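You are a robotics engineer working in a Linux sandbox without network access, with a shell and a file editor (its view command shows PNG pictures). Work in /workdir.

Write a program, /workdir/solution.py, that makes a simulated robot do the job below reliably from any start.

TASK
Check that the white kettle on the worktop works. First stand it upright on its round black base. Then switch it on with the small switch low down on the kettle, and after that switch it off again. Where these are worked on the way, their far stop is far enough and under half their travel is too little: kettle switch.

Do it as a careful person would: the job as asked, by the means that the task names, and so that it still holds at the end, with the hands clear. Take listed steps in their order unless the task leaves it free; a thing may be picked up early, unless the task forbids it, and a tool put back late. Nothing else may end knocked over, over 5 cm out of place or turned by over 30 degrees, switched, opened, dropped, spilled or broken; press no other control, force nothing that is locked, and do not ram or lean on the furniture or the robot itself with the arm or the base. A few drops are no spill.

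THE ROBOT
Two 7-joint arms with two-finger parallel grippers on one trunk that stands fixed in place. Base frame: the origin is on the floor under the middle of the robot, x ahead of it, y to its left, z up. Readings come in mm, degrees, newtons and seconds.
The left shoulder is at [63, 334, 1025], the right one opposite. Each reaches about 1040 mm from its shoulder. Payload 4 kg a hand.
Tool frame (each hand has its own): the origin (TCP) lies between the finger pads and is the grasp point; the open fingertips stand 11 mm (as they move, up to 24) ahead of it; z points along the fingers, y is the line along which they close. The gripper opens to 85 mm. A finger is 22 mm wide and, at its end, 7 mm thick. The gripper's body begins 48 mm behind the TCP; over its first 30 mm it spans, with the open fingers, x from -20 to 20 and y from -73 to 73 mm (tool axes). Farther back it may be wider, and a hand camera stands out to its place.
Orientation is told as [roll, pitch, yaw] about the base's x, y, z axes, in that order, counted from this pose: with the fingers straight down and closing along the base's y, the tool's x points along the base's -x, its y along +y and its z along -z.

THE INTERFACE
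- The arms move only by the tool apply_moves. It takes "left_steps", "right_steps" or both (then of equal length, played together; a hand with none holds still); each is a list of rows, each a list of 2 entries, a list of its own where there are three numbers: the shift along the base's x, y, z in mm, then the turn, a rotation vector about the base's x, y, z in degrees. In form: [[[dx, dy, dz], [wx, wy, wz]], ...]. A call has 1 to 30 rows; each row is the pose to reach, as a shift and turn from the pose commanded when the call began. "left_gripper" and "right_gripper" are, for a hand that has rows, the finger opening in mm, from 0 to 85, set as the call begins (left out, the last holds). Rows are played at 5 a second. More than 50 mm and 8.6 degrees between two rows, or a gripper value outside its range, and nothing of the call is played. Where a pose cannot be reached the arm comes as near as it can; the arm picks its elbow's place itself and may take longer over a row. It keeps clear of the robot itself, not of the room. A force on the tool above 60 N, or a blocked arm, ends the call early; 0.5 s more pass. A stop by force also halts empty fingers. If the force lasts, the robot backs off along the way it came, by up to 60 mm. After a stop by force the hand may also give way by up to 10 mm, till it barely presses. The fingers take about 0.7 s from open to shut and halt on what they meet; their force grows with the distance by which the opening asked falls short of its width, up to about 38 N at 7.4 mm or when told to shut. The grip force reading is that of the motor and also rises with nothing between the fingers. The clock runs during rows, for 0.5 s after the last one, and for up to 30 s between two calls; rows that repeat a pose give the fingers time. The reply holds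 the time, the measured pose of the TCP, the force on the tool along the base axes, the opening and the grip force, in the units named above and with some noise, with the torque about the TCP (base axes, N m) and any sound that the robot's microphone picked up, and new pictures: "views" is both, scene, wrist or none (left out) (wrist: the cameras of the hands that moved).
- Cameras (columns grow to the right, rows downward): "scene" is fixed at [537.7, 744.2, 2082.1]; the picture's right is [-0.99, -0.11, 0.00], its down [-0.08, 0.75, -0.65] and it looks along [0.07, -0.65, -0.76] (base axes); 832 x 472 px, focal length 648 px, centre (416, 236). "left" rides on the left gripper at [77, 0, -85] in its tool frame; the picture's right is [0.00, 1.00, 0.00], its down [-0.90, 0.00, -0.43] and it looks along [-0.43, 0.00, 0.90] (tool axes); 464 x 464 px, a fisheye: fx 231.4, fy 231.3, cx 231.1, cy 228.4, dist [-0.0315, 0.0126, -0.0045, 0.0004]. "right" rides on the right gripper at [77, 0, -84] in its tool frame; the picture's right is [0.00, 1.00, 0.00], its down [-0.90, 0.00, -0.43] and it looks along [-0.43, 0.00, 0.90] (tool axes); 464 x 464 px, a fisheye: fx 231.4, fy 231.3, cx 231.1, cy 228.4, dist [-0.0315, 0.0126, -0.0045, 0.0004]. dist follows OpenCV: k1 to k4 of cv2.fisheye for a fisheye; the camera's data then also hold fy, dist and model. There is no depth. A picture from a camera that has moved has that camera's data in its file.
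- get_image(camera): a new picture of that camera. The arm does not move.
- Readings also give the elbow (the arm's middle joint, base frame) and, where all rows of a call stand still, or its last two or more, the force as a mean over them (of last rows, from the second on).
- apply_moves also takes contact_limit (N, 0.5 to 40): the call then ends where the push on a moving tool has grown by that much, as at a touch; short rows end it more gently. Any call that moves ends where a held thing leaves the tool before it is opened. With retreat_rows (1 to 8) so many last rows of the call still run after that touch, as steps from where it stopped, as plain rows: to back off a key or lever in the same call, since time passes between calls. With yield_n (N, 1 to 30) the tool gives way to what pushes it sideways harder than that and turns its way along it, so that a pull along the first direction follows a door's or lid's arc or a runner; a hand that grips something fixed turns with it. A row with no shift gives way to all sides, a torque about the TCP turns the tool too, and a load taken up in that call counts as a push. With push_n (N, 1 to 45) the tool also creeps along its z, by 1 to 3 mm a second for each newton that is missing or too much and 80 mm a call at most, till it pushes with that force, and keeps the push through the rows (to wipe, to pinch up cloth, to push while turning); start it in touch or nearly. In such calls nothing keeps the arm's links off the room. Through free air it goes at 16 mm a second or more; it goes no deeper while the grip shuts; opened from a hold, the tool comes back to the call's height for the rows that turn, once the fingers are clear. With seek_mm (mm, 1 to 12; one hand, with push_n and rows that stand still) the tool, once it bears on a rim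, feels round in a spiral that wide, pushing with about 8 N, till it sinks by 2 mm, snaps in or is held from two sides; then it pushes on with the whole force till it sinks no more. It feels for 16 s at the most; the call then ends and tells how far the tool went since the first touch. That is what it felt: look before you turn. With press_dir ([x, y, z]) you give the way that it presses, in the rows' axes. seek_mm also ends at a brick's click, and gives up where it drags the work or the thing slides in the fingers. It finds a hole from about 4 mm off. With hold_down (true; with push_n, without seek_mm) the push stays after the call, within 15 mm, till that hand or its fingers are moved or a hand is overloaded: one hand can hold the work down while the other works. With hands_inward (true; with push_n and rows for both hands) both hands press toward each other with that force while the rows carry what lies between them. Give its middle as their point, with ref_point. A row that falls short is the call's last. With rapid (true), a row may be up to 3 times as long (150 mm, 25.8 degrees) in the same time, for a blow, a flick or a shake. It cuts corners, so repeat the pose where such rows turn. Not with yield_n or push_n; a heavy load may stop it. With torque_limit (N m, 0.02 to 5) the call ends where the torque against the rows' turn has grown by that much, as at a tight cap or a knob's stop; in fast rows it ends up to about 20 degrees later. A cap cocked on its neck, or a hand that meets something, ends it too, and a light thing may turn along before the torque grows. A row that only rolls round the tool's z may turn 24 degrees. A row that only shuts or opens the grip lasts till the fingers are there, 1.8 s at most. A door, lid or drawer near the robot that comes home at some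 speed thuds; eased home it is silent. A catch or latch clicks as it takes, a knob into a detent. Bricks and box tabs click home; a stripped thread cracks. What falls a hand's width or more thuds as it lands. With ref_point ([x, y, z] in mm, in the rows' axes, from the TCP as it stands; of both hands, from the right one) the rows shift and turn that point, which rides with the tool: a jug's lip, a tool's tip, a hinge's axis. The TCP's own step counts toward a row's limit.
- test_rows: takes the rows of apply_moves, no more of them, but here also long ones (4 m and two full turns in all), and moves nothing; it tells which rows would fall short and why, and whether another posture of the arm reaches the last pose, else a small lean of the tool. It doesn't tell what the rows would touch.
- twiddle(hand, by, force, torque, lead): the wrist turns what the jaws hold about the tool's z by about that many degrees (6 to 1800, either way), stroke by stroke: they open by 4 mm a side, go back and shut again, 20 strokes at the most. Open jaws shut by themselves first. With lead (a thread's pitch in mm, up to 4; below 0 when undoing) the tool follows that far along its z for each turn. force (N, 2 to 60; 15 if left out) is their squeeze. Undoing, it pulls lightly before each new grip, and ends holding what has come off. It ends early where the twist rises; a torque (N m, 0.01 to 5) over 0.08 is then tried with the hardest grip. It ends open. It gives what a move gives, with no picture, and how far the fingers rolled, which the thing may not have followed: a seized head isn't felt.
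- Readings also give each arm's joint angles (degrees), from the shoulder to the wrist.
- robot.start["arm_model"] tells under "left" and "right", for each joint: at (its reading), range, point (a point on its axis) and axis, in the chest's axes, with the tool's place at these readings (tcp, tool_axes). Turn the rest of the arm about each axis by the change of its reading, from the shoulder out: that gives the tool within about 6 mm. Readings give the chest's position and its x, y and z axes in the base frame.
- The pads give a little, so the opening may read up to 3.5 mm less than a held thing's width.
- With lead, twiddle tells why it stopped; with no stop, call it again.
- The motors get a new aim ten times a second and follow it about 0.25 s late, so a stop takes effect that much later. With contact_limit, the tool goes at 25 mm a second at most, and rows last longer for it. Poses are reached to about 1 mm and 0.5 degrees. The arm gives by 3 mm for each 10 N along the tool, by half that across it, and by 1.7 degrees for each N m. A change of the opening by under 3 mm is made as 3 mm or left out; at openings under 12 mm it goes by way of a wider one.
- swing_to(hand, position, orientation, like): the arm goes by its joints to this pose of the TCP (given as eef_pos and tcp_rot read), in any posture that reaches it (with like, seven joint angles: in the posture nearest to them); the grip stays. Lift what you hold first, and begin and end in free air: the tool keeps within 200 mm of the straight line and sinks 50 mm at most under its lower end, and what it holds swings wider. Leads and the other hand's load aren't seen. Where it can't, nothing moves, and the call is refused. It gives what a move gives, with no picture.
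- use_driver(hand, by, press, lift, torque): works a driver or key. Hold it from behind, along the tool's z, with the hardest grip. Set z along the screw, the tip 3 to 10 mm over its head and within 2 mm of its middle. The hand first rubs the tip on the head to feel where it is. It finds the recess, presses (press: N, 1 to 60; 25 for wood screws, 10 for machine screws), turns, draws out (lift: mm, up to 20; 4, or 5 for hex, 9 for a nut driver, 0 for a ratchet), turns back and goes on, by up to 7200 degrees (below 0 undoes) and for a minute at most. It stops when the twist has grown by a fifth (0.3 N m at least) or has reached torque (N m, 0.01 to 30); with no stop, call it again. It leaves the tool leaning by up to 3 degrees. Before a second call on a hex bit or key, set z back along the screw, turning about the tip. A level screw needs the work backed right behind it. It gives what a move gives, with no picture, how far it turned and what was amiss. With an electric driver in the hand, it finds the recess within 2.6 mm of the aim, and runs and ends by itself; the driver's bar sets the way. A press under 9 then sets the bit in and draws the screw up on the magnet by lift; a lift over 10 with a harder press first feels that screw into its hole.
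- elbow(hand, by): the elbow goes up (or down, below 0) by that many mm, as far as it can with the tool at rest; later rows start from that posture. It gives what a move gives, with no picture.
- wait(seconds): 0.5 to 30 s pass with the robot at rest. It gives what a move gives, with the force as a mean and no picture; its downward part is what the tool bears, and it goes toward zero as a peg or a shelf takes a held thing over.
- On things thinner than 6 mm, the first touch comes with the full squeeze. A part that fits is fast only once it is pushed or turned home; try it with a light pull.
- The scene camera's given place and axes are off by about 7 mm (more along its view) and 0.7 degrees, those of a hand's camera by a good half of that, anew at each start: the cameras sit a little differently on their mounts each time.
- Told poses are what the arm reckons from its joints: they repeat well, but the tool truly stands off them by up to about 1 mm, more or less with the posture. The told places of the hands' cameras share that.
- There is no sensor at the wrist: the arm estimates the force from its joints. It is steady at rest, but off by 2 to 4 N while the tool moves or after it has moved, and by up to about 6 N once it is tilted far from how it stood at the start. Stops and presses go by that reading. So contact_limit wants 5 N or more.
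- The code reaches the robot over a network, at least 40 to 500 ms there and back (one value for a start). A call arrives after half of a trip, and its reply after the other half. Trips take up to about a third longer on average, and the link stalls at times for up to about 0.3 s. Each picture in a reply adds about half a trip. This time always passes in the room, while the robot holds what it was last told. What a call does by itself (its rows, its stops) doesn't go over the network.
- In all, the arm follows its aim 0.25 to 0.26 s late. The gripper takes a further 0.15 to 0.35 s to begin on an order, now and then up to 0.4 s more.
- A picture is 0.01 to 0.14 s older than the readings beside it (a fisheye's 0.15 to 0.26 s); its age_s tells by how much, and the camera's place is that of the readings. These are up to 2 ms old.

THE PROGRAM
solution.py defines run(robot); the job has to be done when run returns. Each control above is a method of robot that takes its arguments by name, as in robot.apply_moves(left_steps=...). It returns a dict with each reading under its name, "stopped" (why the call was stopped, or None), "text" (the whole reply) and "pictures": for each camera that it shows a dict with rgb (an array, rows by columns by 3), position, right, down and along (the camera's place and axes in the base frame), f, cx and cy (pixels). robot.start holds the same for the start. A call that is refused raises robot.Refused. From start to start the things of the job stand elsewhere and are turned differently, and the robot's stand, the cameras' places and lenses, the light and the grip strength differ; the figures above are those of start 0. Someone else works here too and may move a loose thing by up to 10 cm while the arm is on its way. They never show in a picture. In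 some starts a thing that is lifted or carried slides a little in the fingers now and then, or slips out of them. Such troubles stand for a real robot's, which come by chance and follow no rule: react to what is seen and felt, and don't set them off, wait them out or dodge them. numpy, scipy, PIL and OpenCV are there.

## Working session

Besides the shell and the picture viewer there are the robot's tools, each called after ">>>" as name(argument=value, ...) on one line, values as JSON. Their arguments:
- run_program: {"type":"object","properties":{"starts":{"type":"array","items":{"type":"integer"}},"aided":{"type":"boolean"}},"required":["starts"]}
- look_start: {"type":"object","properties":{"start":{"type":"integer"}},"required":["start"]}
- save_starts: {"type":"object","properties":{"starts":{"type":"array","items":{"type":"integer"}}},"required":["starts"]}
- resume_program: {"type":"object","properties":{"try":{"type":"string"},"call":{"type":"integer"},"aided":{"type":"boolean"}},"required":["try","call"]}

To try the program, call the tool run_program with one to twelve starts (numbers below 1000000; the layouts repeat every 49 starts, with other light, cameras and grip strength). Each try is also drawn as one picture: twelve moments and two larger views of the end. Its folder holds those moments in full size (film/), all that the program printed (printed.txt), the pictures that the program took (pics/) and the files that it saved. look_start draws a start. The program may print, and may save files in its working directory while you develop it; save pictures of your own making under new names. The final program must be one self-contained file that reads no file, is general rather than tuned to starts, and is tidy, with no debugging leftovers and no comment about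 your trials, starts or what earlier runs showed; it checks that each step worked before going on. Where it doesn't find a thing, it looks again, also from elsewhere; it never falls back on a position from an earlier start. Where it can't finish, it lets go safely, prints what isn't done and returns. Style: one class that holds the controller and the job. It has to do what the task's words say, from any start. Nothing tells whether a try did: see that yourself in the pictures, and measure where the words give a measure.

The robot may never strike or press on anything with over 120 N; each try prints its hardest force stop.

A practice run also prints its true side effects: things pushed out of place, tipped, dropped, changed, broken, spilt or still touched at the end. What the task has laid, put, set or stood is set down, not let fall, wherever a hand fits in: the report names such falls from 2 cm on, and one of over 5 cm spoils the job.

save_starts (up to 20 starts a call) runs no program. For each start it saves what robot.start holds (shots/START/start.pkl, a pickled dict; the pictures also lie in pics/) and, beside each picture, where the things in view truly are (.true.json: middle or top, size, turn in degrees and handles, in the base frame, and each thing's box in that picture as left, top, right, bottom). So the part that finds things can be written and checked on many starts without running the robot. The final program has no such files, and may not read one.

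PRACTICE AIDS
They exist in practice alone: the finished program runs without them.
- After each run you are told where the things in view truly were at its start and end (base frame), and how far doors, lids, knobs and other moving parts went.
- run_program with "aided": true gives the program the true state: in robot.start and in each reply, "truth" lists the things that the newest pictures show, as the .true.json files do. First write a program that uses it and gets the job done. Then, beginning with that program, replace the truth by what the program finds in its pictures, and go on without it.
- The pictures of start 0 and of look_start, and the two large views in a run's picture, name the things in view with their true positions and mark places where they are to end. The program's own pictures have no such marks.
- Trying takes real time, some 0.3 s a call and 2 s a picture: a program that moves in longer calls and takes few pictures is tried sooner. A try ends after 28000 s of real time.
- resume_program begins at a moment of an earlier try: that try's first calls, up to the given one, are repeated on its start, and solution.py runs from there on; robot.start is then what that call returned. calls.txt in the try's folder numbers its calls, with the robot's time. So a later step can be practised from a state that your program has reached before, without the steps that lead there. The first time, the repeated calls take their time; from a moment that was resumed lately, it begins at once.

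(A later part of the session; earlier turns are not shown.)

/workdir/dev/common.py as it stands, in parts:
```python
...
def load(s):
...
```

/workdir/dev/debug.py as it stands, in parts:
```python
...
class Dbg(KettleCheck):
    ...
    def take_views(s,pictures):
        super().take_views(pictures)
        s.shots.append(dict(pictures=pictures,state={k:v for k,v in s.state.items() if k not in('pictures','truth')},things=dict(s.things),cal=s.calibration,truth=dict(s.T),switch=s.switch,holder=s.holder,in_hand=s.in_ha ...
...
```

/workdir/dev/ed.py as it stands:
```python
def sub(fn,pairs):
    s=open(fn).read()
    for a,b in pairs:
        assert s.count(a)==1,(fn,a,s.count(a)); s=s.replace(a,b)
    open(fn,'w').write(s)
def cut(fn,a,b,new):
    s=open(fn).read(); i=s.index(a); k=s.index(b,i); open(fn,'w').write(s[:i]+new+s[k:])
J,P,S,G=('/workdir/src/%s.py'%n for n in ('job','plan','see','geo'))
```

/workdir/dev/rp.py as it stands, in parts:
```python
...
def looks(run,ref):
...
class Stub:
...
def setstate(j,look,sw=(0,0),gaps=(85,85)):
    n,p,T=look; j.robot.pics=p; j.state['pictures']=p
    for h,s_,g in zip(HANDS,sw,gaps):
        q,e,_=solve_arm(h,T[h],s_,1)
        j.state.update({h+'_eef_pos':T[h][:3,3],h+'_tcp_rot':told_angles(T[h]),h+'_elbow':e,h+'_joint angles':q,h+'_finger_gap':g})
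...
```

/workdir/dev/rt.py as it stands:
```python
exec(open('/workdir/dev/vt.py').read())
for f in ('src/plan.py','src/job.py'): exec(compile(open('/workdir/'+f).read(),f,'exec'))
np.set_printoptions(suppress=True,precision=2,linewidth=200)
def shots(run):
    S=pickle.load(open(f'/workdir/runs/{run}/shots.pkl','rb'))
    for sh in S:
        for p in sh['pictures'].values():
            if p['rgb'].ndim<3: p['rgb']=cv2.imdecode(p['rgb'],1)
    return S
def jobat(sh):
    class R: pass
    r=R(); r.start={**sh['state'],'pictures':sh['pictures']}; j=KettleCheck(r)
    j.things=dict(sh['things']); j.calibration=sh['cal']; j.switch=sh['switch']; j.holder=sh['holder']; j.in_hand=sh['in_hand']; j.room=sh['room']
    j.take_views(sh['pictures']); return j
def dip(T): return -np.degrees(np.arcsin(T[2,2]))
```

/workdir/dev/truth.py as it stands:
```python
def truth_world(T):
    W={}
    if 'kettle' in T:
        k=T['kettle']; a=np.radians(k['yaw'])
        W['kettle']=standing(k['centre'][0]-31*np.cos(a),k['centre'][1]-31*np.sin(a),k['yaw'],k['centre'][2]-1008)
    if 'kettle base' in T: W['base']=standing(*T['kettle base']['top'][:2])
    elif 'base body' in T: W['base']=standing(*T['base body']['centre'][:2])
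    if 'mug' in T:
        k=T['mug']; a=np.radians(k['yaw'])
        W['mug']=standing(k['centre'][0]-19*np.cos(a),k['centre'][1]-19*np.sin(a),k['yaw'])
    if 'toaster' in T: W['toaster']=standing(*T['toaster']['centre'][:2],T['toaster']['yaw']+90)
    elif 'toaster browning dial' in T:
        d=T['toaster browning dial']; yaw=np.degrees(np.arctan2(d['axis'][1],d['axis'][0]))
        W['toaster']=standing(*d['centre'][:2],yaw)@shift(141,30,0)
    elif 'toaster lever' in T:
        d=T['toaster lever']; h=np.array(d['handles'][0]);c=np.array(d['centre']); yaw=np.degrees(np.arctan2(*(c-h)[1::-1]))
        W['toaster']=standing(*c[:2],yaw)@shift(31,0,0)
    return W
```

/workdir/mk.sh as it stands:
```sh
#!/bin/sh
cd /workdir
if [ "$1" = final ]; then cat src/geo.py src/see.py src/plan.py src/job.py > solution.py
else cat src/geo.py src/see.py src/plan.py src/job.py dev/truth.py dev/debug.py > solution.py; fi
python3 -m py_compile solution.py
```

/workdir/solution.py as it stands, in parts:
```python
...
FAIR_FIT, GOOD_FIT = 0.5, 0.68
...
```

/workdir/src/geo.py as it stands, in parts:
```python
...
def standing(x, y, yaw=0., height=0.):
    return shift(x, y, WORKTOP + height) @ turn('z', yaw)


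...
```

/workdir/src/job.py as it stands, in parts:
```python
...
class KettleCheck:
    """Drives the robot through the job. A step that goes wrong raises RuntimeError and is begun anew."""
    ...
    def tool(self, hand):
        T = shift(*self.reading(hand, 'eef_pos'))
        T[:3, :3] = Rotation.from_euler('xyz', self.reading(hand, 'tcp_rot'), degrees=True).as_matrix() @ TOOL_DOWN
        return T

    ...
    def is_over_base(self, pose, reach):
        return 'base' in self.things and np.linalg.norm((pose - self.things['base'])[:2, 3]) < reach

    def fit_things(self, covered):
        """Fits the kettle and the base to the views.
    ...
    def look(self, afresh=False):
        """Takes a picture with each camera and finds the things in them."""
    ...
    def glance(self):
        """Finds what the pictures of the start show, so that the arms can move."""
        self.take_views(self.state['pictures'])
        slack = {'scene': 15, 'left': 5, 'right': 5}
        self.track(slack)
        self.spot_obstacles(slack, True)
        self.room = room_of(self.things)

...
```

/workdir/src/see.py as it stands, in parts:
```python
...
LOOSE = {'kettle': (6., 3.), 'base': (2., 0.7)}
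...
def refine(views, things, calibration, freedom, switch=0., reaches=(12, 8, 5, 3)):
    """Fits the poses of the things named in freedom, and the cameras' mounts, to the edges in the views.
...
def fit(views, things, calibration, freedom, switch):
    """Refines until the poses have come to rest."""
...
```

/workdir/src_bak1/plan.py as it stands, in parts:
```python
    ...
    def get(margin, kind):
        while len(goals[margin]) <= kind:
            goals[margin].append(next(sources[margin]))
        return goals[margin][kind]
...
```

View /workdir/out/base44.png

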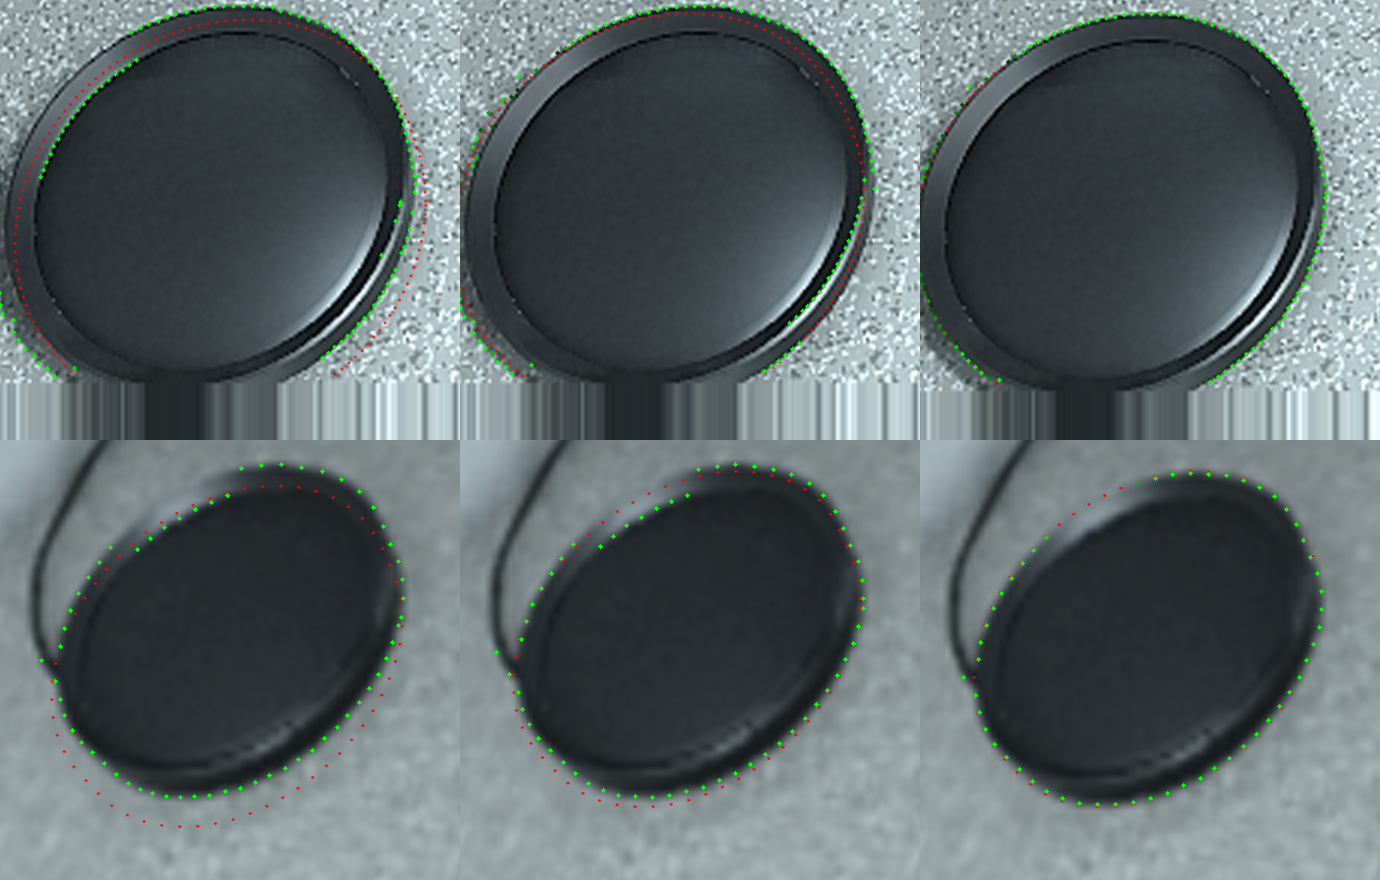

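```bash
cd /workdir && cat > dev/t45.py <<'E'
exec(open('/workdir/dev/rp.py').read())
S,L=looks('044_start56372','040_start32414')
for sch in ((12,8,5,3),(12,8,5,3,3),(12,8,5,4,3,3),(12,7,4,3,3,3),(12,6,4,3,3),(10,6,4,4,3,3)):
    refine.__defaults__=(0.,sch)
    j=KettleCheck(Stub(S[0]['state']))
    setstate(j,L[0]); j.glance(); cal=j.calibration; Q=[]
    for i in (1,2,3):
        setstate(j,L[i]); Q.append(round(float(j.look(True).get('base',0)),2))
    setstate(j,L[1]); j.take_views(L[1][1]); R=[]
    for dx,dy in ((0,0),(8,0),(-8,0),(0,8),(0,-8),(-8,4),(4,4),(-4,-4)):
        T={**j.things,'base':standing(928+dx,211+dy)}
        R+=[round(float(fit(j.views,T,cal,fr,0)[2]['base']),2) for fr in ({'base':LOOSE['base']},{'base':LOOSE['base'],'kettle':(1.5,.7)})]
    print(sch,Q,j.things['base'][:3,3],R)
E
python3 dev/t45.py
cat > dev/t46.py <<'E'
exec(open('/workdir/dev/rt.py').read())
import glob
runs=sorted(d.split('/')[-2] for d in glob.glob('/workdir/runs/0[34]*/shots.pkl'))
k=int(sys.argv[1]); out=[]
SCH=((12,8,5,3),(12,8,5,4,3,3),(12,7,4,3,3,3))
for run in runs[k::2]:
    S=shots(run)
    for i,sh in enumerate(S):
        W=truth_world(sh['truth'])
        if i==0 or (i>1 and i%2) or 'base' not in W or 'base' not in sh['things']: continue
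        r=[]
        for sch in SCH:
            refine.__defaults__=(0.,sch); j=jobat(sh)
            if j.holder: j.things['kettle']=j.tool(j.holder)@j.in_hand
            cov=j.is_over_base(j.things['kettle'],150); t=time.process_time(); T,c,q=j.fit_things(cov)
            r.append((cov,*[np.linalg.norm((T[n]-W[n])[:2,3]) for n in LOOSE],*[q[n] for n in LOOSE],time.process_time()-t))
        out.append(r)
pickle.dump(out,open(f'out/sch{k}.pkl','wb'))
E
export OMP_NUM_THREADS=1 OPENBLAS_NUM_THREADS=1; python3 dev/t46.py 0 & python3 dev/t46.py 1; wait; cat > dev/t47.py <<'E'
import pickle,numpy as np
np.set_printoptions(suppress=True,precision=2,linewidth=200)
A=np.array(pickle.load(open('out/sch0.pkl','rb'))+pickle.load(open('out/sch1.pkl','rb')))
for cov in (0,1):
    B=A[A[:,0,0]==cov]; print('covered',cov,len(B))
    for s in range(A.shape[1]): print('  ',s,'ek',np.percentile(B[:,s,1],[50,95,100]),'eb',np.percentile(B[:,s,2],[50,95,99,100]),'qk',np.percentile(B[:,s,3],[0,2,50]),'qb',np.percentile(B[:,s,4],[0,1,5,20,50]),B[:,s,5].mean().round(2))
E
python3 dev/t47.py
```

```text
(12, 8, 5, 3) [0.46, 0.47, 0.48] [927.08 208.23 908.63] [0.45, 0.46, 0.44, 0.46, 0.44, 0.43, 0.45, 0.45, 0.44, 0.45, 0.43, 0.45, 0.43, 0.46, 0.79, 0.45]
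(12, 8, 5, 3, 3) [0.49, 0.49, 0.54] [934.55 208.25 907.15] [0.44, 0.58, 0.44, 0.56, 0.44, 0.49, 0.45, 0.5, 0.44, 0.44, 0.44, 0.45, 0.44, 0.43, 0.79, 0.47]
(12, 8, 5, 4, 3, 3) [0.78, 0.79, 0.78] [927.89 208.97 909.11] [0.57, 0.79, 0.45, 0.45, 0.6, 0.49, 0.47, 0.48, 0.48, 0.49, 0.6, 0.54, 0.48, 0.46, 0.45, 0.49]
(12, 7, 4, 3, 3, 3) [0.48, 0.48, 0.53] [935.   208.46 906.89] [0.47, 0.57, 0.48, 0.46, 0.64, 0.58, 0.72, 0.45, 0.48, 0.6, 0.61, 0.45, 0.47, 0.56, 0.79, 0.59]
(12, 6, 4, 3, 3) [0.47, 0.47, 0.54] [934.71 208.3  906.94] [0.47, 0.45, 0.47, 0.47, 0.43, 0.51, 0.47, 0.52, 0.47, 0.45, 0.47, 0.5, 0.47, 0.45, 0.79, 0.46]
(10, 6, 4, 4, 3, 3) [0.51, 0.78, 0.79] [928.02 208.74 909.39] [0.48, 0.48, 0.47, 0.49, 0.48, 0.49, 0.48, 0.49, 0.49, 0.48, 0.48, 0.48, 0.48, 0.48, 0.48, 0.49]Traceback (most recent call last):
  File "/workdir/dev/t46.py", line 15, in <module>
    cov=j.is_over_base(j.things['kettle'],150); t=time.process_time(); T,c,q=j.fit_things(cov)
                       ~~~~~~~~^^^^^^^^^^
KeyError: 'kettle'
Traceback (most recent call last):
  File "/workdir/dev/t47.py", line 3, in <module>
    A=np.array(pickle.load(open('out/sch0.pkl','rb'))+pickle.load(open('out/sch1.pkl','rb')))
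                           ~~~~^^^^^^^^^^^^^^^^^^^^^
FileNotFoundError: [Errno 2] No such file or directory: 'out/sch0.pkl'
```

```bash
cd /workdir && cmp solution.py out/final_044.py && wc -l solution.py && ls runs | tail -14 && ls runs/044_start120705 && grep -n "FAIR_FIT" solution.py
```

```text
1566 solution.py
043_start2006
043_start23
044_start120705
044_start166470
044_start260550
044_start263150
044_start391853
044_start493854
044_start56372
044_start682499
044_start815651
044_start912631
044_start946662
044_start991181
calls.txt
film
film.png
pics
printed.txt
solution.py
325:FAIR_FIT, GOOD_FIT = 0.5, 0.68
1278:        doubt = {'kettle': FAIR_FIT, 'base': GOOD_FIT if covered else FAIR_FIT}
1291:        if quality and min(quality.values()) > FAIR_FIT:
1317:        if quality.get('kettle', 0) < FAIR_FIT:
1337:                if self.look(afresh=True).get('base', 0) > FAIR_FIT:
```

```bash
cd /workdir && cat src/job.py | sed -n 1,330p
```

```text
# ---------------------------------------------------------------- the job

class KettleCheck:
    """Drives the robot through the job. A step that goes wrong raises RuntimeError and is begun anew."""

    def __init__(self, robot):
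        self.robot = robot
        self.state = dict(robot.start)
        self.chance = np.random.default_rng(0)
        self.calibration = fresh_calibration()
        self.things, self.room, self.views = {}, {}, []
        self.seated, self.seatings, self.switch, self.has_been_on, self.clicks = False, 0, 0., False, 0
        self.holder, self.in_hand, self.firm_gap, self.level, self.route = None, None, 0., 0., []
        self.low, self.off_post, self.tried = set(), set(), []

    # ------------------------------------------------------------ readings and moves

    def call(self, control, **arguments):
        reply = getattr(self.robot, control)(**arguments)
        self.state.update(reply)
        self.clicks += any('heard' in row and 'click' in row for row in reply['text'].splitlines())
        return reply

    def reading(self, hand, name):
        return np.array(self.state[f'{hand}_{name}'])

    def tool(self, hand):
        T = shift(*self.reading(hand, 'eef_pos'))
        T[:3, :3] = Rotation.from_euler('xyz', self.reading(hand, 'tcp_rot'), degrees=True).as_matrix() @ TOOL_DOWN
        return T

    def swivel(self, hand):
        return swivel_of(hand, self.reading(hand, 'joint angles'))

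    def arm(self, hand):
        return arm_balls(hand, self.tool(hand), self.reading(hand, 'elbow'), self.reading(hand, 'finger_gap'))

    def world(self):
        return {**self.things, **self.room}

    def follow(self, hand, poses, step=32., **options):
        """Moves the tool through the poses. Tells whether it got through without being stopped."""
        poses = route([self.tool(hand), *poses], step, 6.5)[1:]
        for first in range(0, len(poses), 30):
            rows = [np.array(offset(self.tool(hand), pose)).tolist() for pose in poses[first:first + 30]]
            if self.call('apply_moves', **{hand + '_steps': rows}, **options)['stopped']:
                return False
        return True

    def reach(self, hand, poses, **options):
        """Moves the empty hand through the poses, and makes sure that it has arrived."""
        arrived = self.follow(hand, poses, **options)
        if not arrived or np.linalg.norm(offset(self.tool(hand), poses[-1])) > 6:
            raise RuntimeError(f'the {hand} hand did not get where it was sent')

    def grip(self, hand, gap):
        self.call('apply_moves', **{hand + '_steps': [[[0, 0, 0], [0, 0, 0]]] * 3, hand + '_gripper': gap})
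        return float(self.reading(hand, 'finger_gap'))

    def swing_to(self, hand, T, joints):
        if self.call('swing_to', hand=hand, position=T[:3, 3].tolist(), orientation=told_angles(T),
                     like=joints.tolist())['stopped']:
            raise RuntimeError(f'the {hand} arm was stopped on its way')

    def swing(self, hand, goal):
        """Takes an arm through free air to a posture."""
        for attempt in range(8):
            start = self.reading(hand, 'joint angles')
            if abs(start - goal).max() < 3:
                return
            legs = plan_swings(hand, start, goal, self.world(), self.arm(OTHER[hand]), self.chance, attempt == 0)
            if legs:
                with contextlib.suppress(self.robot.Refused):
                    for joints in legs:
                        self.swing_to(hand, arm_pose(hand, joints)[0], joints)
                    return
        raise RuntimeError(f'the {hand} arm finds no free way')

    def steer_elbow(self, hand, swivel, steps=3):
        """Swings the elbow about the resting hand in short steps. The robot keeps it more upright than asked."""
        T, asked = self.tool(hand), self.swivel(hand) + 4 * np.sign(swivel)
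        for _ in range(steps):
            joints, missing = self.reading(hand, 'joint angles'), swivel - self.swivel(hand)
            asked += np.clip(missing, -15, 15)
            likes = np.array([solve_arm(hand, T, asked, flip)[0] for flip in (1, -1)])
            like = likes[abs(likes - joints).max(1).argmin()]
            if abs(missing) < 5 or joint_room(like) < 2 or abs(like - joints).max() > 45:
                return
            with contextlib.suppress(self.robot.Refused):
                self.swing_to(hand, T, like)
                self.level = T[2, 3]

    def park(self, hand, keep_off, choice=0):
        """Takes an arm to a place from where it sees the things and keeps off the given spheres."""
        seen = [self.things[name][:3, 3] for name in ('kettle', 'base') if name in self.things]
        target = np.mean(seen, 0) if seen else np.array([750., 0., WORKTOP])
        keep_off = np.concatenate([keep_off, self.arm(OTHER[hand])])
        postures = lookouts(hand, target, self.world(), keep_off)
        self.swing(hand, postures[choice % len(postures)])
        if self.reading(hand, 'finger_gap') < 84:
            self.grip(hand, 85)

    def stage(self, hand, postures):
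        """Clears the other arm out of the way of a run of postures, and takes this arm to the first of them."""
        swept = arm_balls(hand, *arm_pose(hand, postures[::2])[:2], OPEN).reshape(-1, 4)
        if arm_room(self.arm(OTHER[hand]), {}, swept) < 50 or OTHER[hand] in self.off_post:
            self.park(OTHER[hand], swept)
            self.off_post.discard(OTHER[hand])
        self.off_post.add(hand)
        self.swing(hand, postures[0])
        self.steer_elbow(hand, swivel_of(hand, postures[0]))

    def withdraw(self, hand):
        """Lets go, backs the hand off until it is seen to be free of the kettle, and takes it up out of the things."""
        for gap in (OPEN, 85, 85):
            is_open = self.reading(hand, 'finger_gap') > OPEN - 5
            if is_open and clearance(self.world(), way_up(hand, self.tool(hand))[1:], OPEN_HAND).min() > 0:
                break
            self.grip(hand, gap)
            backs = (45, 70, 20)
            ways = [way_out(hand, self.tool(hand), back)[2:] for back in backs]
            back = backs[np.argmax([clearance(self.world(), way, OPEN_HAND).min(initial=3) for way in ways])]
            self.follow(hand, [self.tool(hand) @ shift(z=-back)], 15., contact_limit=20)
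            with contextlib.suppress(RuntimeError):
                self.look()
        self.follow(hand, way_up(hand, self.tool(hand))[1:], contact_limit=25)
        self.low.discard(hand)

    # ------------------------------------------------------------ looking

    def take_views(self, pictures):
        body = np.concatenate([self.arm(hand) for hand in HANDS] + [SHOULDER_BALLS])
        self.views = [make_view(camera, picture, self.calibration['mounts'][CAMERAS.index(camera)], body)
                      for camera, picture in pictures.items()]
        for view in self.views:
            if view['camera'] in HANDS and self.reading(view['camera'], 'finger_gap') > 84:
                view['open hand'] = self.tool(view['camera'])

    def is_over_base(self, pose, reach):
        return 'base' in self.things and np.linalg.norm((pose - self.things['base'])[:2, 3]) < reach

    def fit_things(self, covered):
        """Fits the kettle and the base to the views.

        A kettle that stands level on the worktop keeps to that, and a covered base lies as it was last seen to.
        """
        things = dict(self.things)
        freedom = {name: LOOSE[name] for name in LOOSE if name in things}
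        if covered:
            freedom['base'] = (0.3, 0.1)
        kettle = things.get('kettle')
        if kettle is not None and not self.holder and abs(kettle[2, 3] - WORKTOP) < 6 and tilt_of(kettle) < 2.5:
            things['kettle'], freedom['kettle'] = standing(*kettle[:2, 3], yaw_of(kettle)), (1.5, 0.7)
        return fit(self.views, things, self.calibration, freedom, self.switch)

    def track(self, slack):
        """Brings the kettle and the base up to date with the views. Gives the quality of their fits."""
        covered = 'kettle' in self.things and self.is_over_base(self.things['kettle'], 150)
        doubt = {'kettle': FAIR_FIT, 'base': GOOD_FIT if covered else FAIR_FIT}
        things, calibration, quality = self.fit_things(covered)
        for name in LOOSE:
            if quality.get(name, 0) < GOOD_FIT:
                if name == 'kettle' and self.holder:
                    slips = self.tool(self.holder) @ shift(SLIPS[:, 0]) @ turn('y', SLIPS[:, 1]) @ self.in_hand
                    pose, found = best_fit(self.views, name, slips, self.things, self.calibration)
                else:
                    pose, found = find(self.views, name, self.things, self.calibration, slack)
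                if found > max(quality.get(name, 0) + 0.05, doubt[name] if name in self.things else 0.4):
                    self.things[name] = pose
                    things, calibration, quality = self.fit_things(covered)
        self.things.update({name: things[name] for name in quality if quality[name] > doubt[name]})
        if quality and min(quality.values()) > FAIR_FIT:
            self.calibration = calibration
        return quality

    def spot_obstacles(self, slack, afresh):
        """Finds the toaster and the mug. Each stays where it was seen unless it shows clearly better elsewhere."""
        for name, least, refit in (('toaster', 0.24, fit_toaster), ('mug', 0.14, fit_mug)):
            others = without(self.things, name, 'base')
            if afresh or name not in self.things:
                pose, score = search(self.views, name, others, slack)[0]
                if score > (0.3 if name in self.things else least):
                    self.things[name] = pose
            if name in self.things:
                self.things[name] = refit(self.views, self.things[name], others)

    def look(self, afresh=False):
        """Takes a picture with each camera and finds the things in them."""
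        self.take_views({camera: self.call('get_image', camera=camera)['pictures'][camera] for camera in CAMERAS})
        if self.holder:
            self.things['kettle'] = self.tool(self.holder) @ self.in_hand
        slack = {'scene': 10 if afresh else 5, 'left': 5, 'right': 5}
        quality = self.track(slack)
        if self.holder:
            self.in_hand = np.linalg.inv(self.tool(self.holder)) @ self.things['kettle']
            self.check_hold()
        self.spot_obstacles(slack, afresh)
        if quality.get('kettle', 0) < FAIR_FIT:
            raise RuntimeError('the kettle is not to be seen')
        self.seated = self.is_seated(2 * self.seated + 2 * (self.seatings > 1))
        return quality

    def glance(self):
        """Finds what the pictures of the start show, so that the arms can move."""
        self.take_views(self.state['pictures'])
        slack = {'scene': 15, 'left': 5, 'right': 5}
        self.track(slack)
        self.spot_obstacles(slack, True)
        self.room = room_of(self.things)

    def survey(self):
        """Looks from the hands' lookouts, and from other ones until the kettle and the base are found."""
        for choice in range(4):
            for hand in HANDS:
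                self.park(hand, np.zeros((0, 4)), choice)
            self.off_post = set()
            try:
                if self.look(afresh=True).get('base', 0) > FAIR_FIT:
                    self.room = room_of(self.things)
                    return
            except RuntimeError:
                continue
        raise RuntimeError('the kettle and its base were not both found')

    def has_moved(self, before, slack=12):
        """Whether any of the things stands clearly elsewhere than before."""
        moves = {name: offset(before[name], self.things[name]) for name in before}
        return (np.linalg.norm(moves['kettle'][1]) > 5 or len(before) < len(self.things)
                or any(np.linalg.norm(moved) > (slack if name in LOOSE else 25) for name, (moved, _) in moves.items()))

    def approach(self, plan):
        """Brings the open fingers round a part of the kettle. Gives up where things have moved since the plan."""
        hand, planned = plan['hand'], dict(self.things)
        grasp = switch_grasp(self.switch, plan['dip']) if plan['do'] == 'switch' else plan['grasp']
        self.stage(hand, plan['postures'])
        self.look()
        if self.has_moved(planned):
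            return False
        self.low.add(hand)
        self.reach(hand, way_up(hand, self.things['kettle'] @ grasp @ shift(z=-45))[::-1],
                   contact_limit=10, **{hand + '_gripper': OPEN})
        self.look()
        return not self.has_moved(planned)

    def take(self, hand, grasp, width, what):
        """Puts the fingers round a part of the kettle and shuts them."""
        target = self.things['kettle'] @ grasp
        self.reach(hand, [target @ shift(z=-40), target], contact_limit=10)
        if not -4 < self.grip(hand, 0) - width < 8:
            raise RuntimeError(f'the fingers did not close on {what}')

    # ------------------------------------------------------------ standing the kettle on its base

    def is_seated(self, slack):
        """Whether the kettle stands upright in the middle of its base. The cord may lie between them."""
        if not self.things.keys() >= LOOSE.keys():
            return False
        moved = (self.things['kettle'] - seat_of(self.things['base'], 0))[:3, 3]
        return max(np.hypot(*moved[:2]), abs(moved[2] - 3)) < 8 + slack and tilt_of(self.things['kettle']) < 6 + slack

    def turn_kettle(self, plan):
        hand, angle = plan['hand'], plan['angle']
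        self.take(hand, plan['grasp'], 2 * HANDLE_RADIUS, 'the handle')
        axis, begun = shift(*self.things['kettle'][:3, 3]), self.tool(hand)
        turns = axis @ turn('z', np.linspace(0, angle, int(abs(angle) / 4) + 2)[1:]) @ np.linalg.inv(axis)
        self.follow(hand, turns @ begun, contact_limit=20)
        self.things['kettle'] = self.tool(hand) @ np.linalg.inv(begun) @ self.things['kettle']

    def hang(self, pose):
        """Moves the held kettle to a pose, and makes sure that it is still held and has got there.

        Heights count from the one last asked for, since the arm may sag.
        """
        hand, target = self.holder, pose @ np.linalg.inv(self.in_hand)
        arrived = self.follow(hand, [shift(z=self.tool(hand)[2, 3] - self.level) @ target], 16.)
        self.level = (target if arrived else self.tool(hand))[2, 3]
        self.things['kettle'] = self.tool(hand) @ self.in_hand
        self.check_hold()
        short = (pose - self.things['kettle'])[:3, 3]
        if not arrived or np.hypot(*short[:2]) > 8 or (short[2] > 15 and not self.is_over_base(pose, 100)):
            raise RuntimeError('the kettle did not get where it was sent')

    def check_hold(self):
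        """Makes sure that the kettle sits in the fingers as it was taken. A slide also pries them a little apart."""
        parted = self.reading(self.holder, 'finger_gap') - self.firm_gap
        if parted < -7:
            self.holder = None
            raise RuntimeError('the kettle slipped out of the fingers')
        sunk = (np.linalg.inv(self.in_hand) - CARRY_GRASP)[2, 3]
        if parted > 0.6 or sunk > 7 or tilt_of(CARRY_GRASP @ self.in_hand) > 3.5:
            raise RuntimeError('the kettle has slid in the fingers')

    def carry_step(self, pose, swivel):
        """Takes the held kettle on to a pose, with the elbow set so that it drifts through that swivel half way."""
        hand = self.holder
        path = np.array([self.tool(hand), pose @ np.linalg.inv(self.in_hand)])
        drift = np.diff(swivel_of(hand, track_arm(hand, self.reading(hand, 'joint angles')[None], path)[0]))[0]
        self.steer_elbow(hand, swivel - drift / 2)
        self.hang(pose)

    def carry_kettle(self, plan):
        hand, poses, swivels, planned = plan['hand'], plan['route'], plan['swivels'], dict(self.things)
        self.tried.append((hand, swivels[0]))
        self.steer_elbow(hand, swivels[0], 7)
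        self.take(hand, CARRY_GRASP, 2 * HANDLE_RADIUS, 'the handle')
        self.holder, self.route, self.has_been_on = hand, poses, False
        self.level, self.firm_gap = self.tool(hand)[2, 3], self.reading(hand, 'finger_gap')
        self.in_hand = np.linalg.inv(self.tool(hand)) @ self.things['kettle']
        self.hang(poses[0])
        load = self.reading(hand, 'wrist_force')[2]
        for i in range(1, len(poses)):
            if i % 3 == 1 or abs(self.reading(hand, 'wrist_force')[2] - load) > 4:
                self.look()
            if self.has_moved({**planned, 'kettle': self.things['kettle']}, 30):
                raise RuntimeError('a thing has moved while the kettle was on its way')
            self.carry_step(poses[i], swivels[i - 1:i + 1].mean())
        self.steer_elbow(hand, swivels[-1])
        if plan['onto base']:
            self.centre_kettle(yaw_of(poses[-1]))
            self.seatings += 1
        self.set_down()

    def centre_kettle(self, yaw):
        """Brings the held kettle level and close over the middle of its base, unless the arm has let it sink there.

        It goes sideways only higher up, as it would drag the base along by the cord.
        """
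        for tolerance in (0, 2.5, 3.5, 5, 7):
```

View /workdir/runs/044_start120705/film.png

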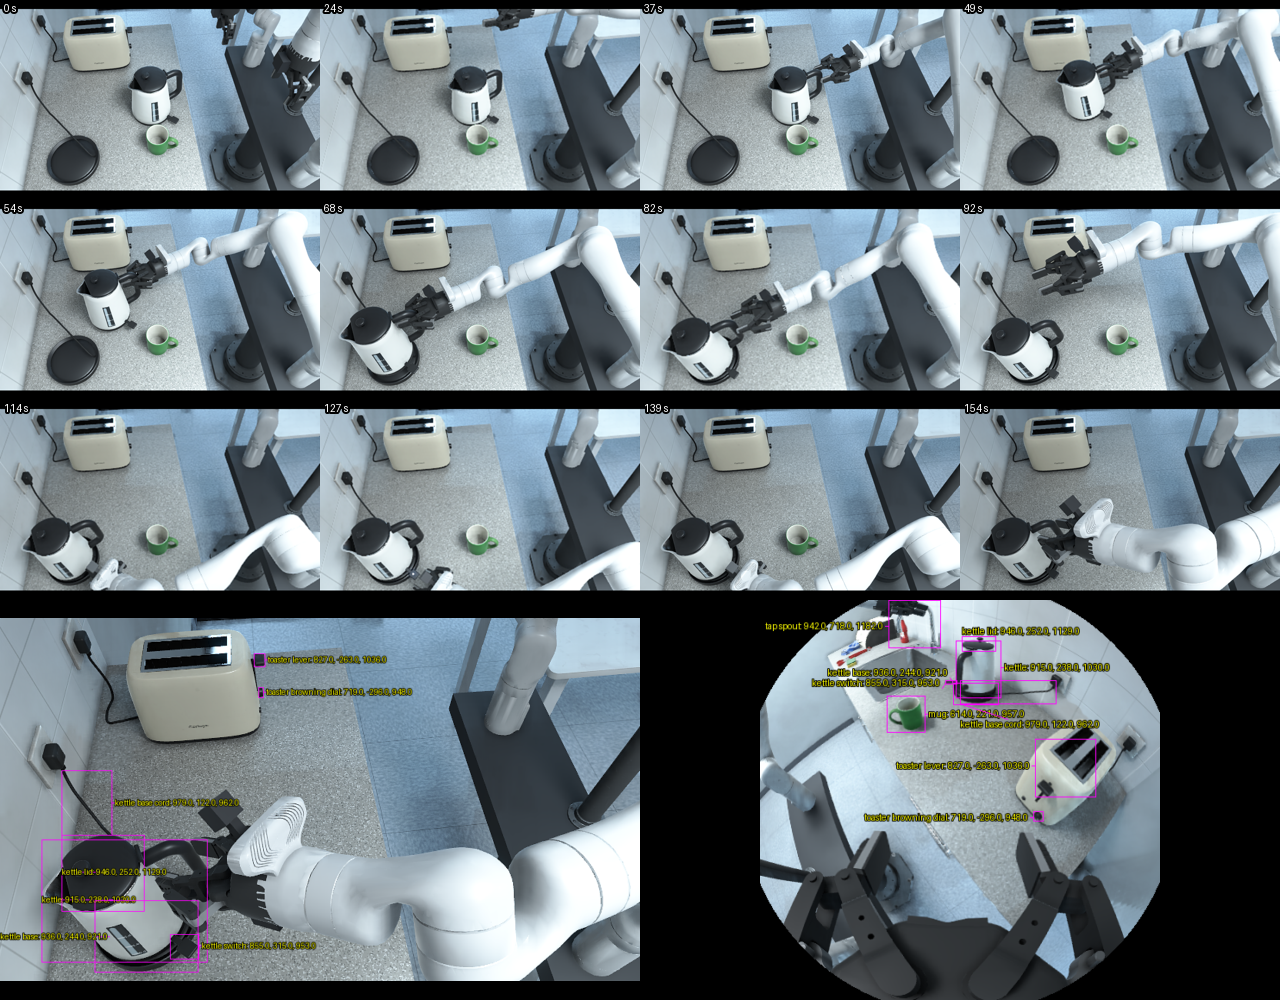

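View /workdir/runs/044_start912631/film.png

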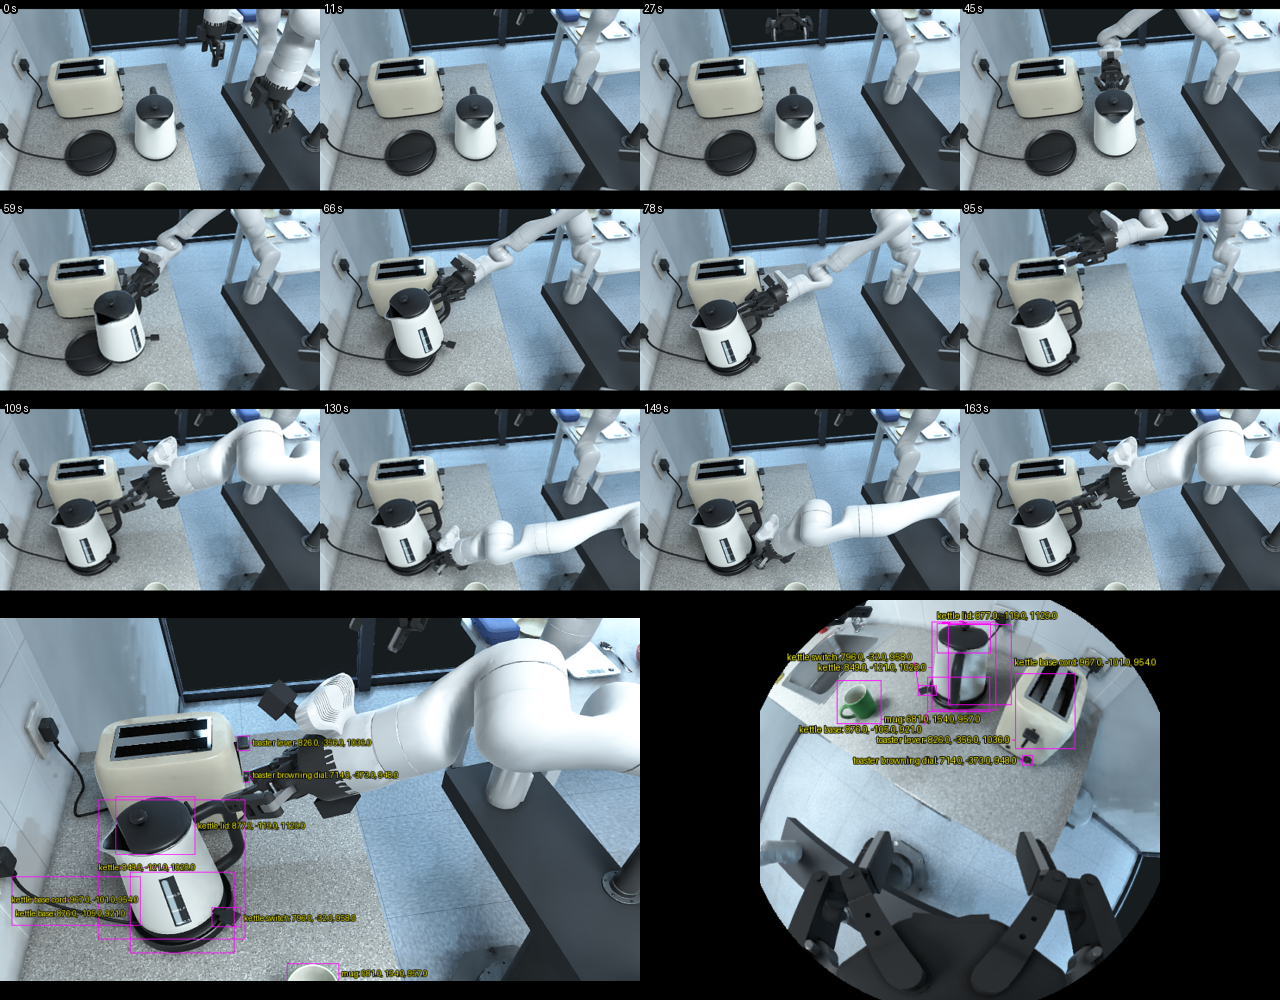

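```bash
cd /workdir && cat src/job.py | sed -n 330,520p
```

```text
        for tolerance in (0, 2.5, 3.5, 5, 7):
            self.look()
            kettle, base = self.things['kettle'], self.things['base']
            close = shift(z=18) @ seat_of(base, yaw)
            aside, askew = np.linalg.norm(np.array(offset(kettle, close))[:, :2], axis=1)
            if self.seated or max(aside, askew) < tolerance:
                return
            if aside > 45:
                break
            for pose in (lifted_from(kettle, base), lifted_from(close, base), close):
                self.hang(pose)
        raise RuntimeError('the kettle does not come to rest over its base')

    def take_aside(self):
        """Takes the held kettle straight to where it can stand: the base's middle if near, else off the base."""
        here = self.tool(self.holder) @ np.linalg.inv(CARRY_GRASP)
        places = [self.route[0]] + [pose for pose in self.route if not self.is_over_base(pose, OFF_BASE)]
        pose = min(places, key=lambda pose: np.linalg.norm(offset(here, pose)))
        if self.is_over_base(here, 60):
            pose = seat_of(self.things['base'], yaw_of(here))
        target = pose @ CARRY_GRASP
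        self.hang(shift(z=self.level - target[2, 3]) @ target @ self.in_hand)

    def set_down(self):
        """Lowers the held kettle until it stands. One that hangs askew is then rocked upright over its lowest edge."""
        hand = self.holder
        self.follow(hand, [shift(z=WORKTOP - 20 - self.things['kettle'][2, 3]) @ self.tool(hand)], 3., contact_limit=9)
        with contextlib.suppress(RuntimeError):
            self.look()
        kettle, is_held, self.holder = self.things['kettle'], self.holder, None
        if is_held and tilt_of(kettle) > 5:
            lever = local(kettle, self.tool(hand)[:3, 3]) - KETTLE_FOOT[place(kettle, KETTLE_FOOT)[:, 2].argmin()]
            rocked = (turn('z', yaw_of(kettle)) - kettle)[:3, :3] @ lever
            self.follow(hand, [shift(*rocked) @ self.tool(hand)], 4., contact_limit=15)
            self.things['kettle'] = standing(*kettle[:2, 3], yaw_of(kettle), SEAT * self.is_over_base(kettle, 60))

    # ------------------------------------------------------------ the switch

    def read_switch(self, hand):
        """Looks whether the switch's lamp is lit, and which way its paddle stands."""
        lit = lamp_glow(self.views[CAMERAS.index(hand)], self.things['kettle']) > 0.35
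        down, up = (switch_match(self.views, self.things, angle) for angle in (SWITCH_TRAVEL, 0.))
        self.switch = SWITCH_TRAVEL if lit or down > up + 0.2 else 0.
        self.has_been_on = self.has_been_on or lit

    def flip(self, hand, dip):
        """Pinches the paddle and turns it about its pivot to its other stop."""
        goal = SWITCH_TRAVEL - self.switch
        self.take(hand, switch_grasp(self.switch, dip), 25.5, 'the switch')
        pivot, clicks = self.things['kettle'] @ switch_frame(0), self.clicks
        way, force = np.sign(goal - self.switch), self.reading(hand, 'wrist_force')
        for angle in (4, 4, 3, 3, 2, 2, 2, 2, 2, 2):
            self.follow(hand, [pivot @ turn('y', way * angle) @ np.linalg.inv(pivot) @ self.tool(hand)])
            if self.clicks > clicks or way * (self.reading(hand, 'wrist_force') - force)[2] > 12:
                break
        self.grip(hand, OPEN)
        self.follow(hand, [self.things['kettle'] @ switch_grasp(goal, dip) @ shift(z=-45)])
        if self.clicks > clicks:
            self.switch = goal
        self.look()
        self.read_switch(hand)
        if self.switch != goal or not self.has_been_on:
            raise RuntimeError('the kettle did not go ' + ('on' if goal else 'off'))

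    def work_switch(self, plan):
        self.read_switch(plan['hand'])
        while self.seated and (self.switch or not self.has_been_on):
            self.flip(plan['hand'], plan['dip'])

    # ------------------------------------------------------------ the whole job

    def left_to_do(self):
        steps = {'stand the kettle on its base': not self.seated, 'switch it on': not self.has_been_on,
                 'switch it off': self.switch or not self.has_been_on}
        return [step for step, is_open in steps.items() if is_open]

    def advance(self):
        """Plans the next step from what is seen, takes it, and looks at what has come of it."""
        plan = plan_next(self.world(), self.seated, self.tried)
        if not plan:
            raise RuntimeError('the hands find no way to reach the kettle')
        if self.approach(plan):
            {'turn': self.turn_kettle, 'carry': self.carry_kettle, 'switch': self.work_switch}[plan['do']](plan)
        if self.low:
            self.let_go()
            self.look()

    def let_go(self):
        """Puts down what is held, and takes the hands up out of the things."""
        if self.holder:
            with contextlib.suppress(RuntimeError):
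                self.take_aside()
        if self.holder:
            self.set_down()
        for hand in list(self.low):
            self.withdraw(hand)

    def run(self):
        self.glance()
        lost, setbacks = True, 0
        for _ in range(40):
            try:
                if lost:
                    self.survey()
                lost = False
                if not self.left_to_do():
                    print('The kettle stands on its base and has been switched on and off.')
                    return
                self.advance()
            except (RuntimeError, self.robot.Refused) as trouble:
                print('Setback:', trouble)
                self.let_go()
                lost, setbacks = True, setbacks + 1
                if setbacks > 11:
                    break
        print('Not done:', ', '.join(self.left_to_do()))


def run(robot):
    KettleCheck(robot).run()
```

```bash
cd /workdir && cp -r src src_bak7 && python3 - <<'E'
exec(open('/workdir/dev/ed.py').read())
sub(J,[('''        """Looks from the hands' lookouts, and from other ones until the kettle and the base are found."""
        for choice in range(4):
''','''        """Looks from the hands' lookouts, and from other ones until the kettle and the base are found.

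        Glare can blur the base's outline from all sides, so the later looks make do with a weaker fit.
        """
        for choice, least in enumerate((FAIR_FIT, FAIR_FIT, 0.45, WEAK_FIT)):
'''),
("get('base', 0) > FAIR_FIT:","get('base', 0) > least:"),
("doubt[name] if name in self.things else 0.4)","doubt[name] if name in self.things else WEAK_FIT)")])
sub(S,[("FAIR_FIT, GOOD_FIT = 0.5, 0.68","WEAK_FIT, FAIR_FIT, GOOD_FIT = 0.4, 0.5, 0.68")])
E
./mk.sh final && diff solution.py out/final_044.py; awk 'length>120' solution.py | wc -l; python3 -m pyflakes solution.py 2>&1 | head; python3 -c "import solution"
```

```text
325c325
< WEAK_FIT, FAIR_FIT, GOOD_FIT = 0.4, 0.5, 0.68
---
> FAIR_FIT, GOOD_FIT = 0.5, 0.68
1287c1287
<                 if found > max(quality.get(name, 0) + 0.05, doubt[name] if name in self.things else WEAK_FIT):
---
>                 if found > max(quality.get(name, 0) + 0.05, doubt[name] if name in self.things else 0.4):
1331,1335c1331,1332
<         """Looks from the hands' lookouts, and from other ones until the kettle and the base are found.
< 
<         Glare can blur the base's outline from all sides, so the later looks make do with a weaker fit.
<         """
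<         for choice, least in enumerate((FAIR_FIT, FAIR_FIT, 0.45, WEAK_FIT)):
---
>         """Looks from the hands' lookouts, and from other ones until the kettle and the base are found."""
>         for choice in range(4):
1340c1337
<                 if self.look(afresh=True).get('base', 0) > least:
---
>                 if self.look(afresh=True).get('base', 0) > FAIR_FIT:
0
python3.13: No module named pyflakes
```

>>> run_program(starts=[56372])

```text
start 56372: the program ran to its end; ended at 218 s after 128 calls; force stops 0; side effects: none; picture: runs/045_start56372/film.png
truly, at the start (base frame, mm): kettle middle [675.0, -12.0, 1008.0], turned 172.0 degrees; kettle base top [928.0, 211.0, 927.0], turned -97.0 degrees; kettle switch middle [665.0, 87.0, 932.0], turned to -0.0 degrees (shut 0.0, open 14.0); kettle lid middle [703.0, -16.0, 1109.0], turned to -0.0 degrees (shut 0.0, open 82.0); mug middle [623.0, 252.0, 957.0], turned 166.0 degrees
truly, at the end (base frame, mm): kettle middle [902.0, 195.0, 1024.0], turned -157.0 degrees; kettle switch middle [843.0, 275.0, 948.0], turned to 0.0 degrees (shut 0.0, open 14.0); kettle lid middle [928.0, 205.0, 1125.0], turned to -0.0 degrees (shut 0.0, open 82.0); mug middle [623.0, 252.0, 957.0], turned 166.0 degrees; kettle base middle [928.0, 211.0, 921.0], turned -7.0 degrees
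truly, parts that move: kettle switch turns from 0 (shut) to 14 (open) degrees: -0 at the start, -0 to 14 on the way, 0 at the end; kettle lid turns from 0 (shut) to 82 (open) degrees: -0 at the start, -0 to -0 on the way, -0 at the end; toaster lever slides from 0 (shut) to 76 (open) mm: -0 at the start, -0 to -0 on the way, -0 at the end; toaster browning dial turns from 0 (shut) to 250 (open) degrees: 100 at the start, 100 to 100 on the way, 100 at the end; top pantry unit drawer slides from 0 (shut) to 475 (open) mm: 0 at the start, 0 to 0 on the way, 0 at the end; toaster cancel button slides from 0 (shut) to 2 (open) mm: -0 at the start, -0 to -0 on the way, -0 at the end; second pantry unit drawer slides from 0 (shut) to 475 (open) mm: 0 at the start, 0 to 0 on the way, 0 at the end
The kettle stands on its base and has been switched on and off.
```

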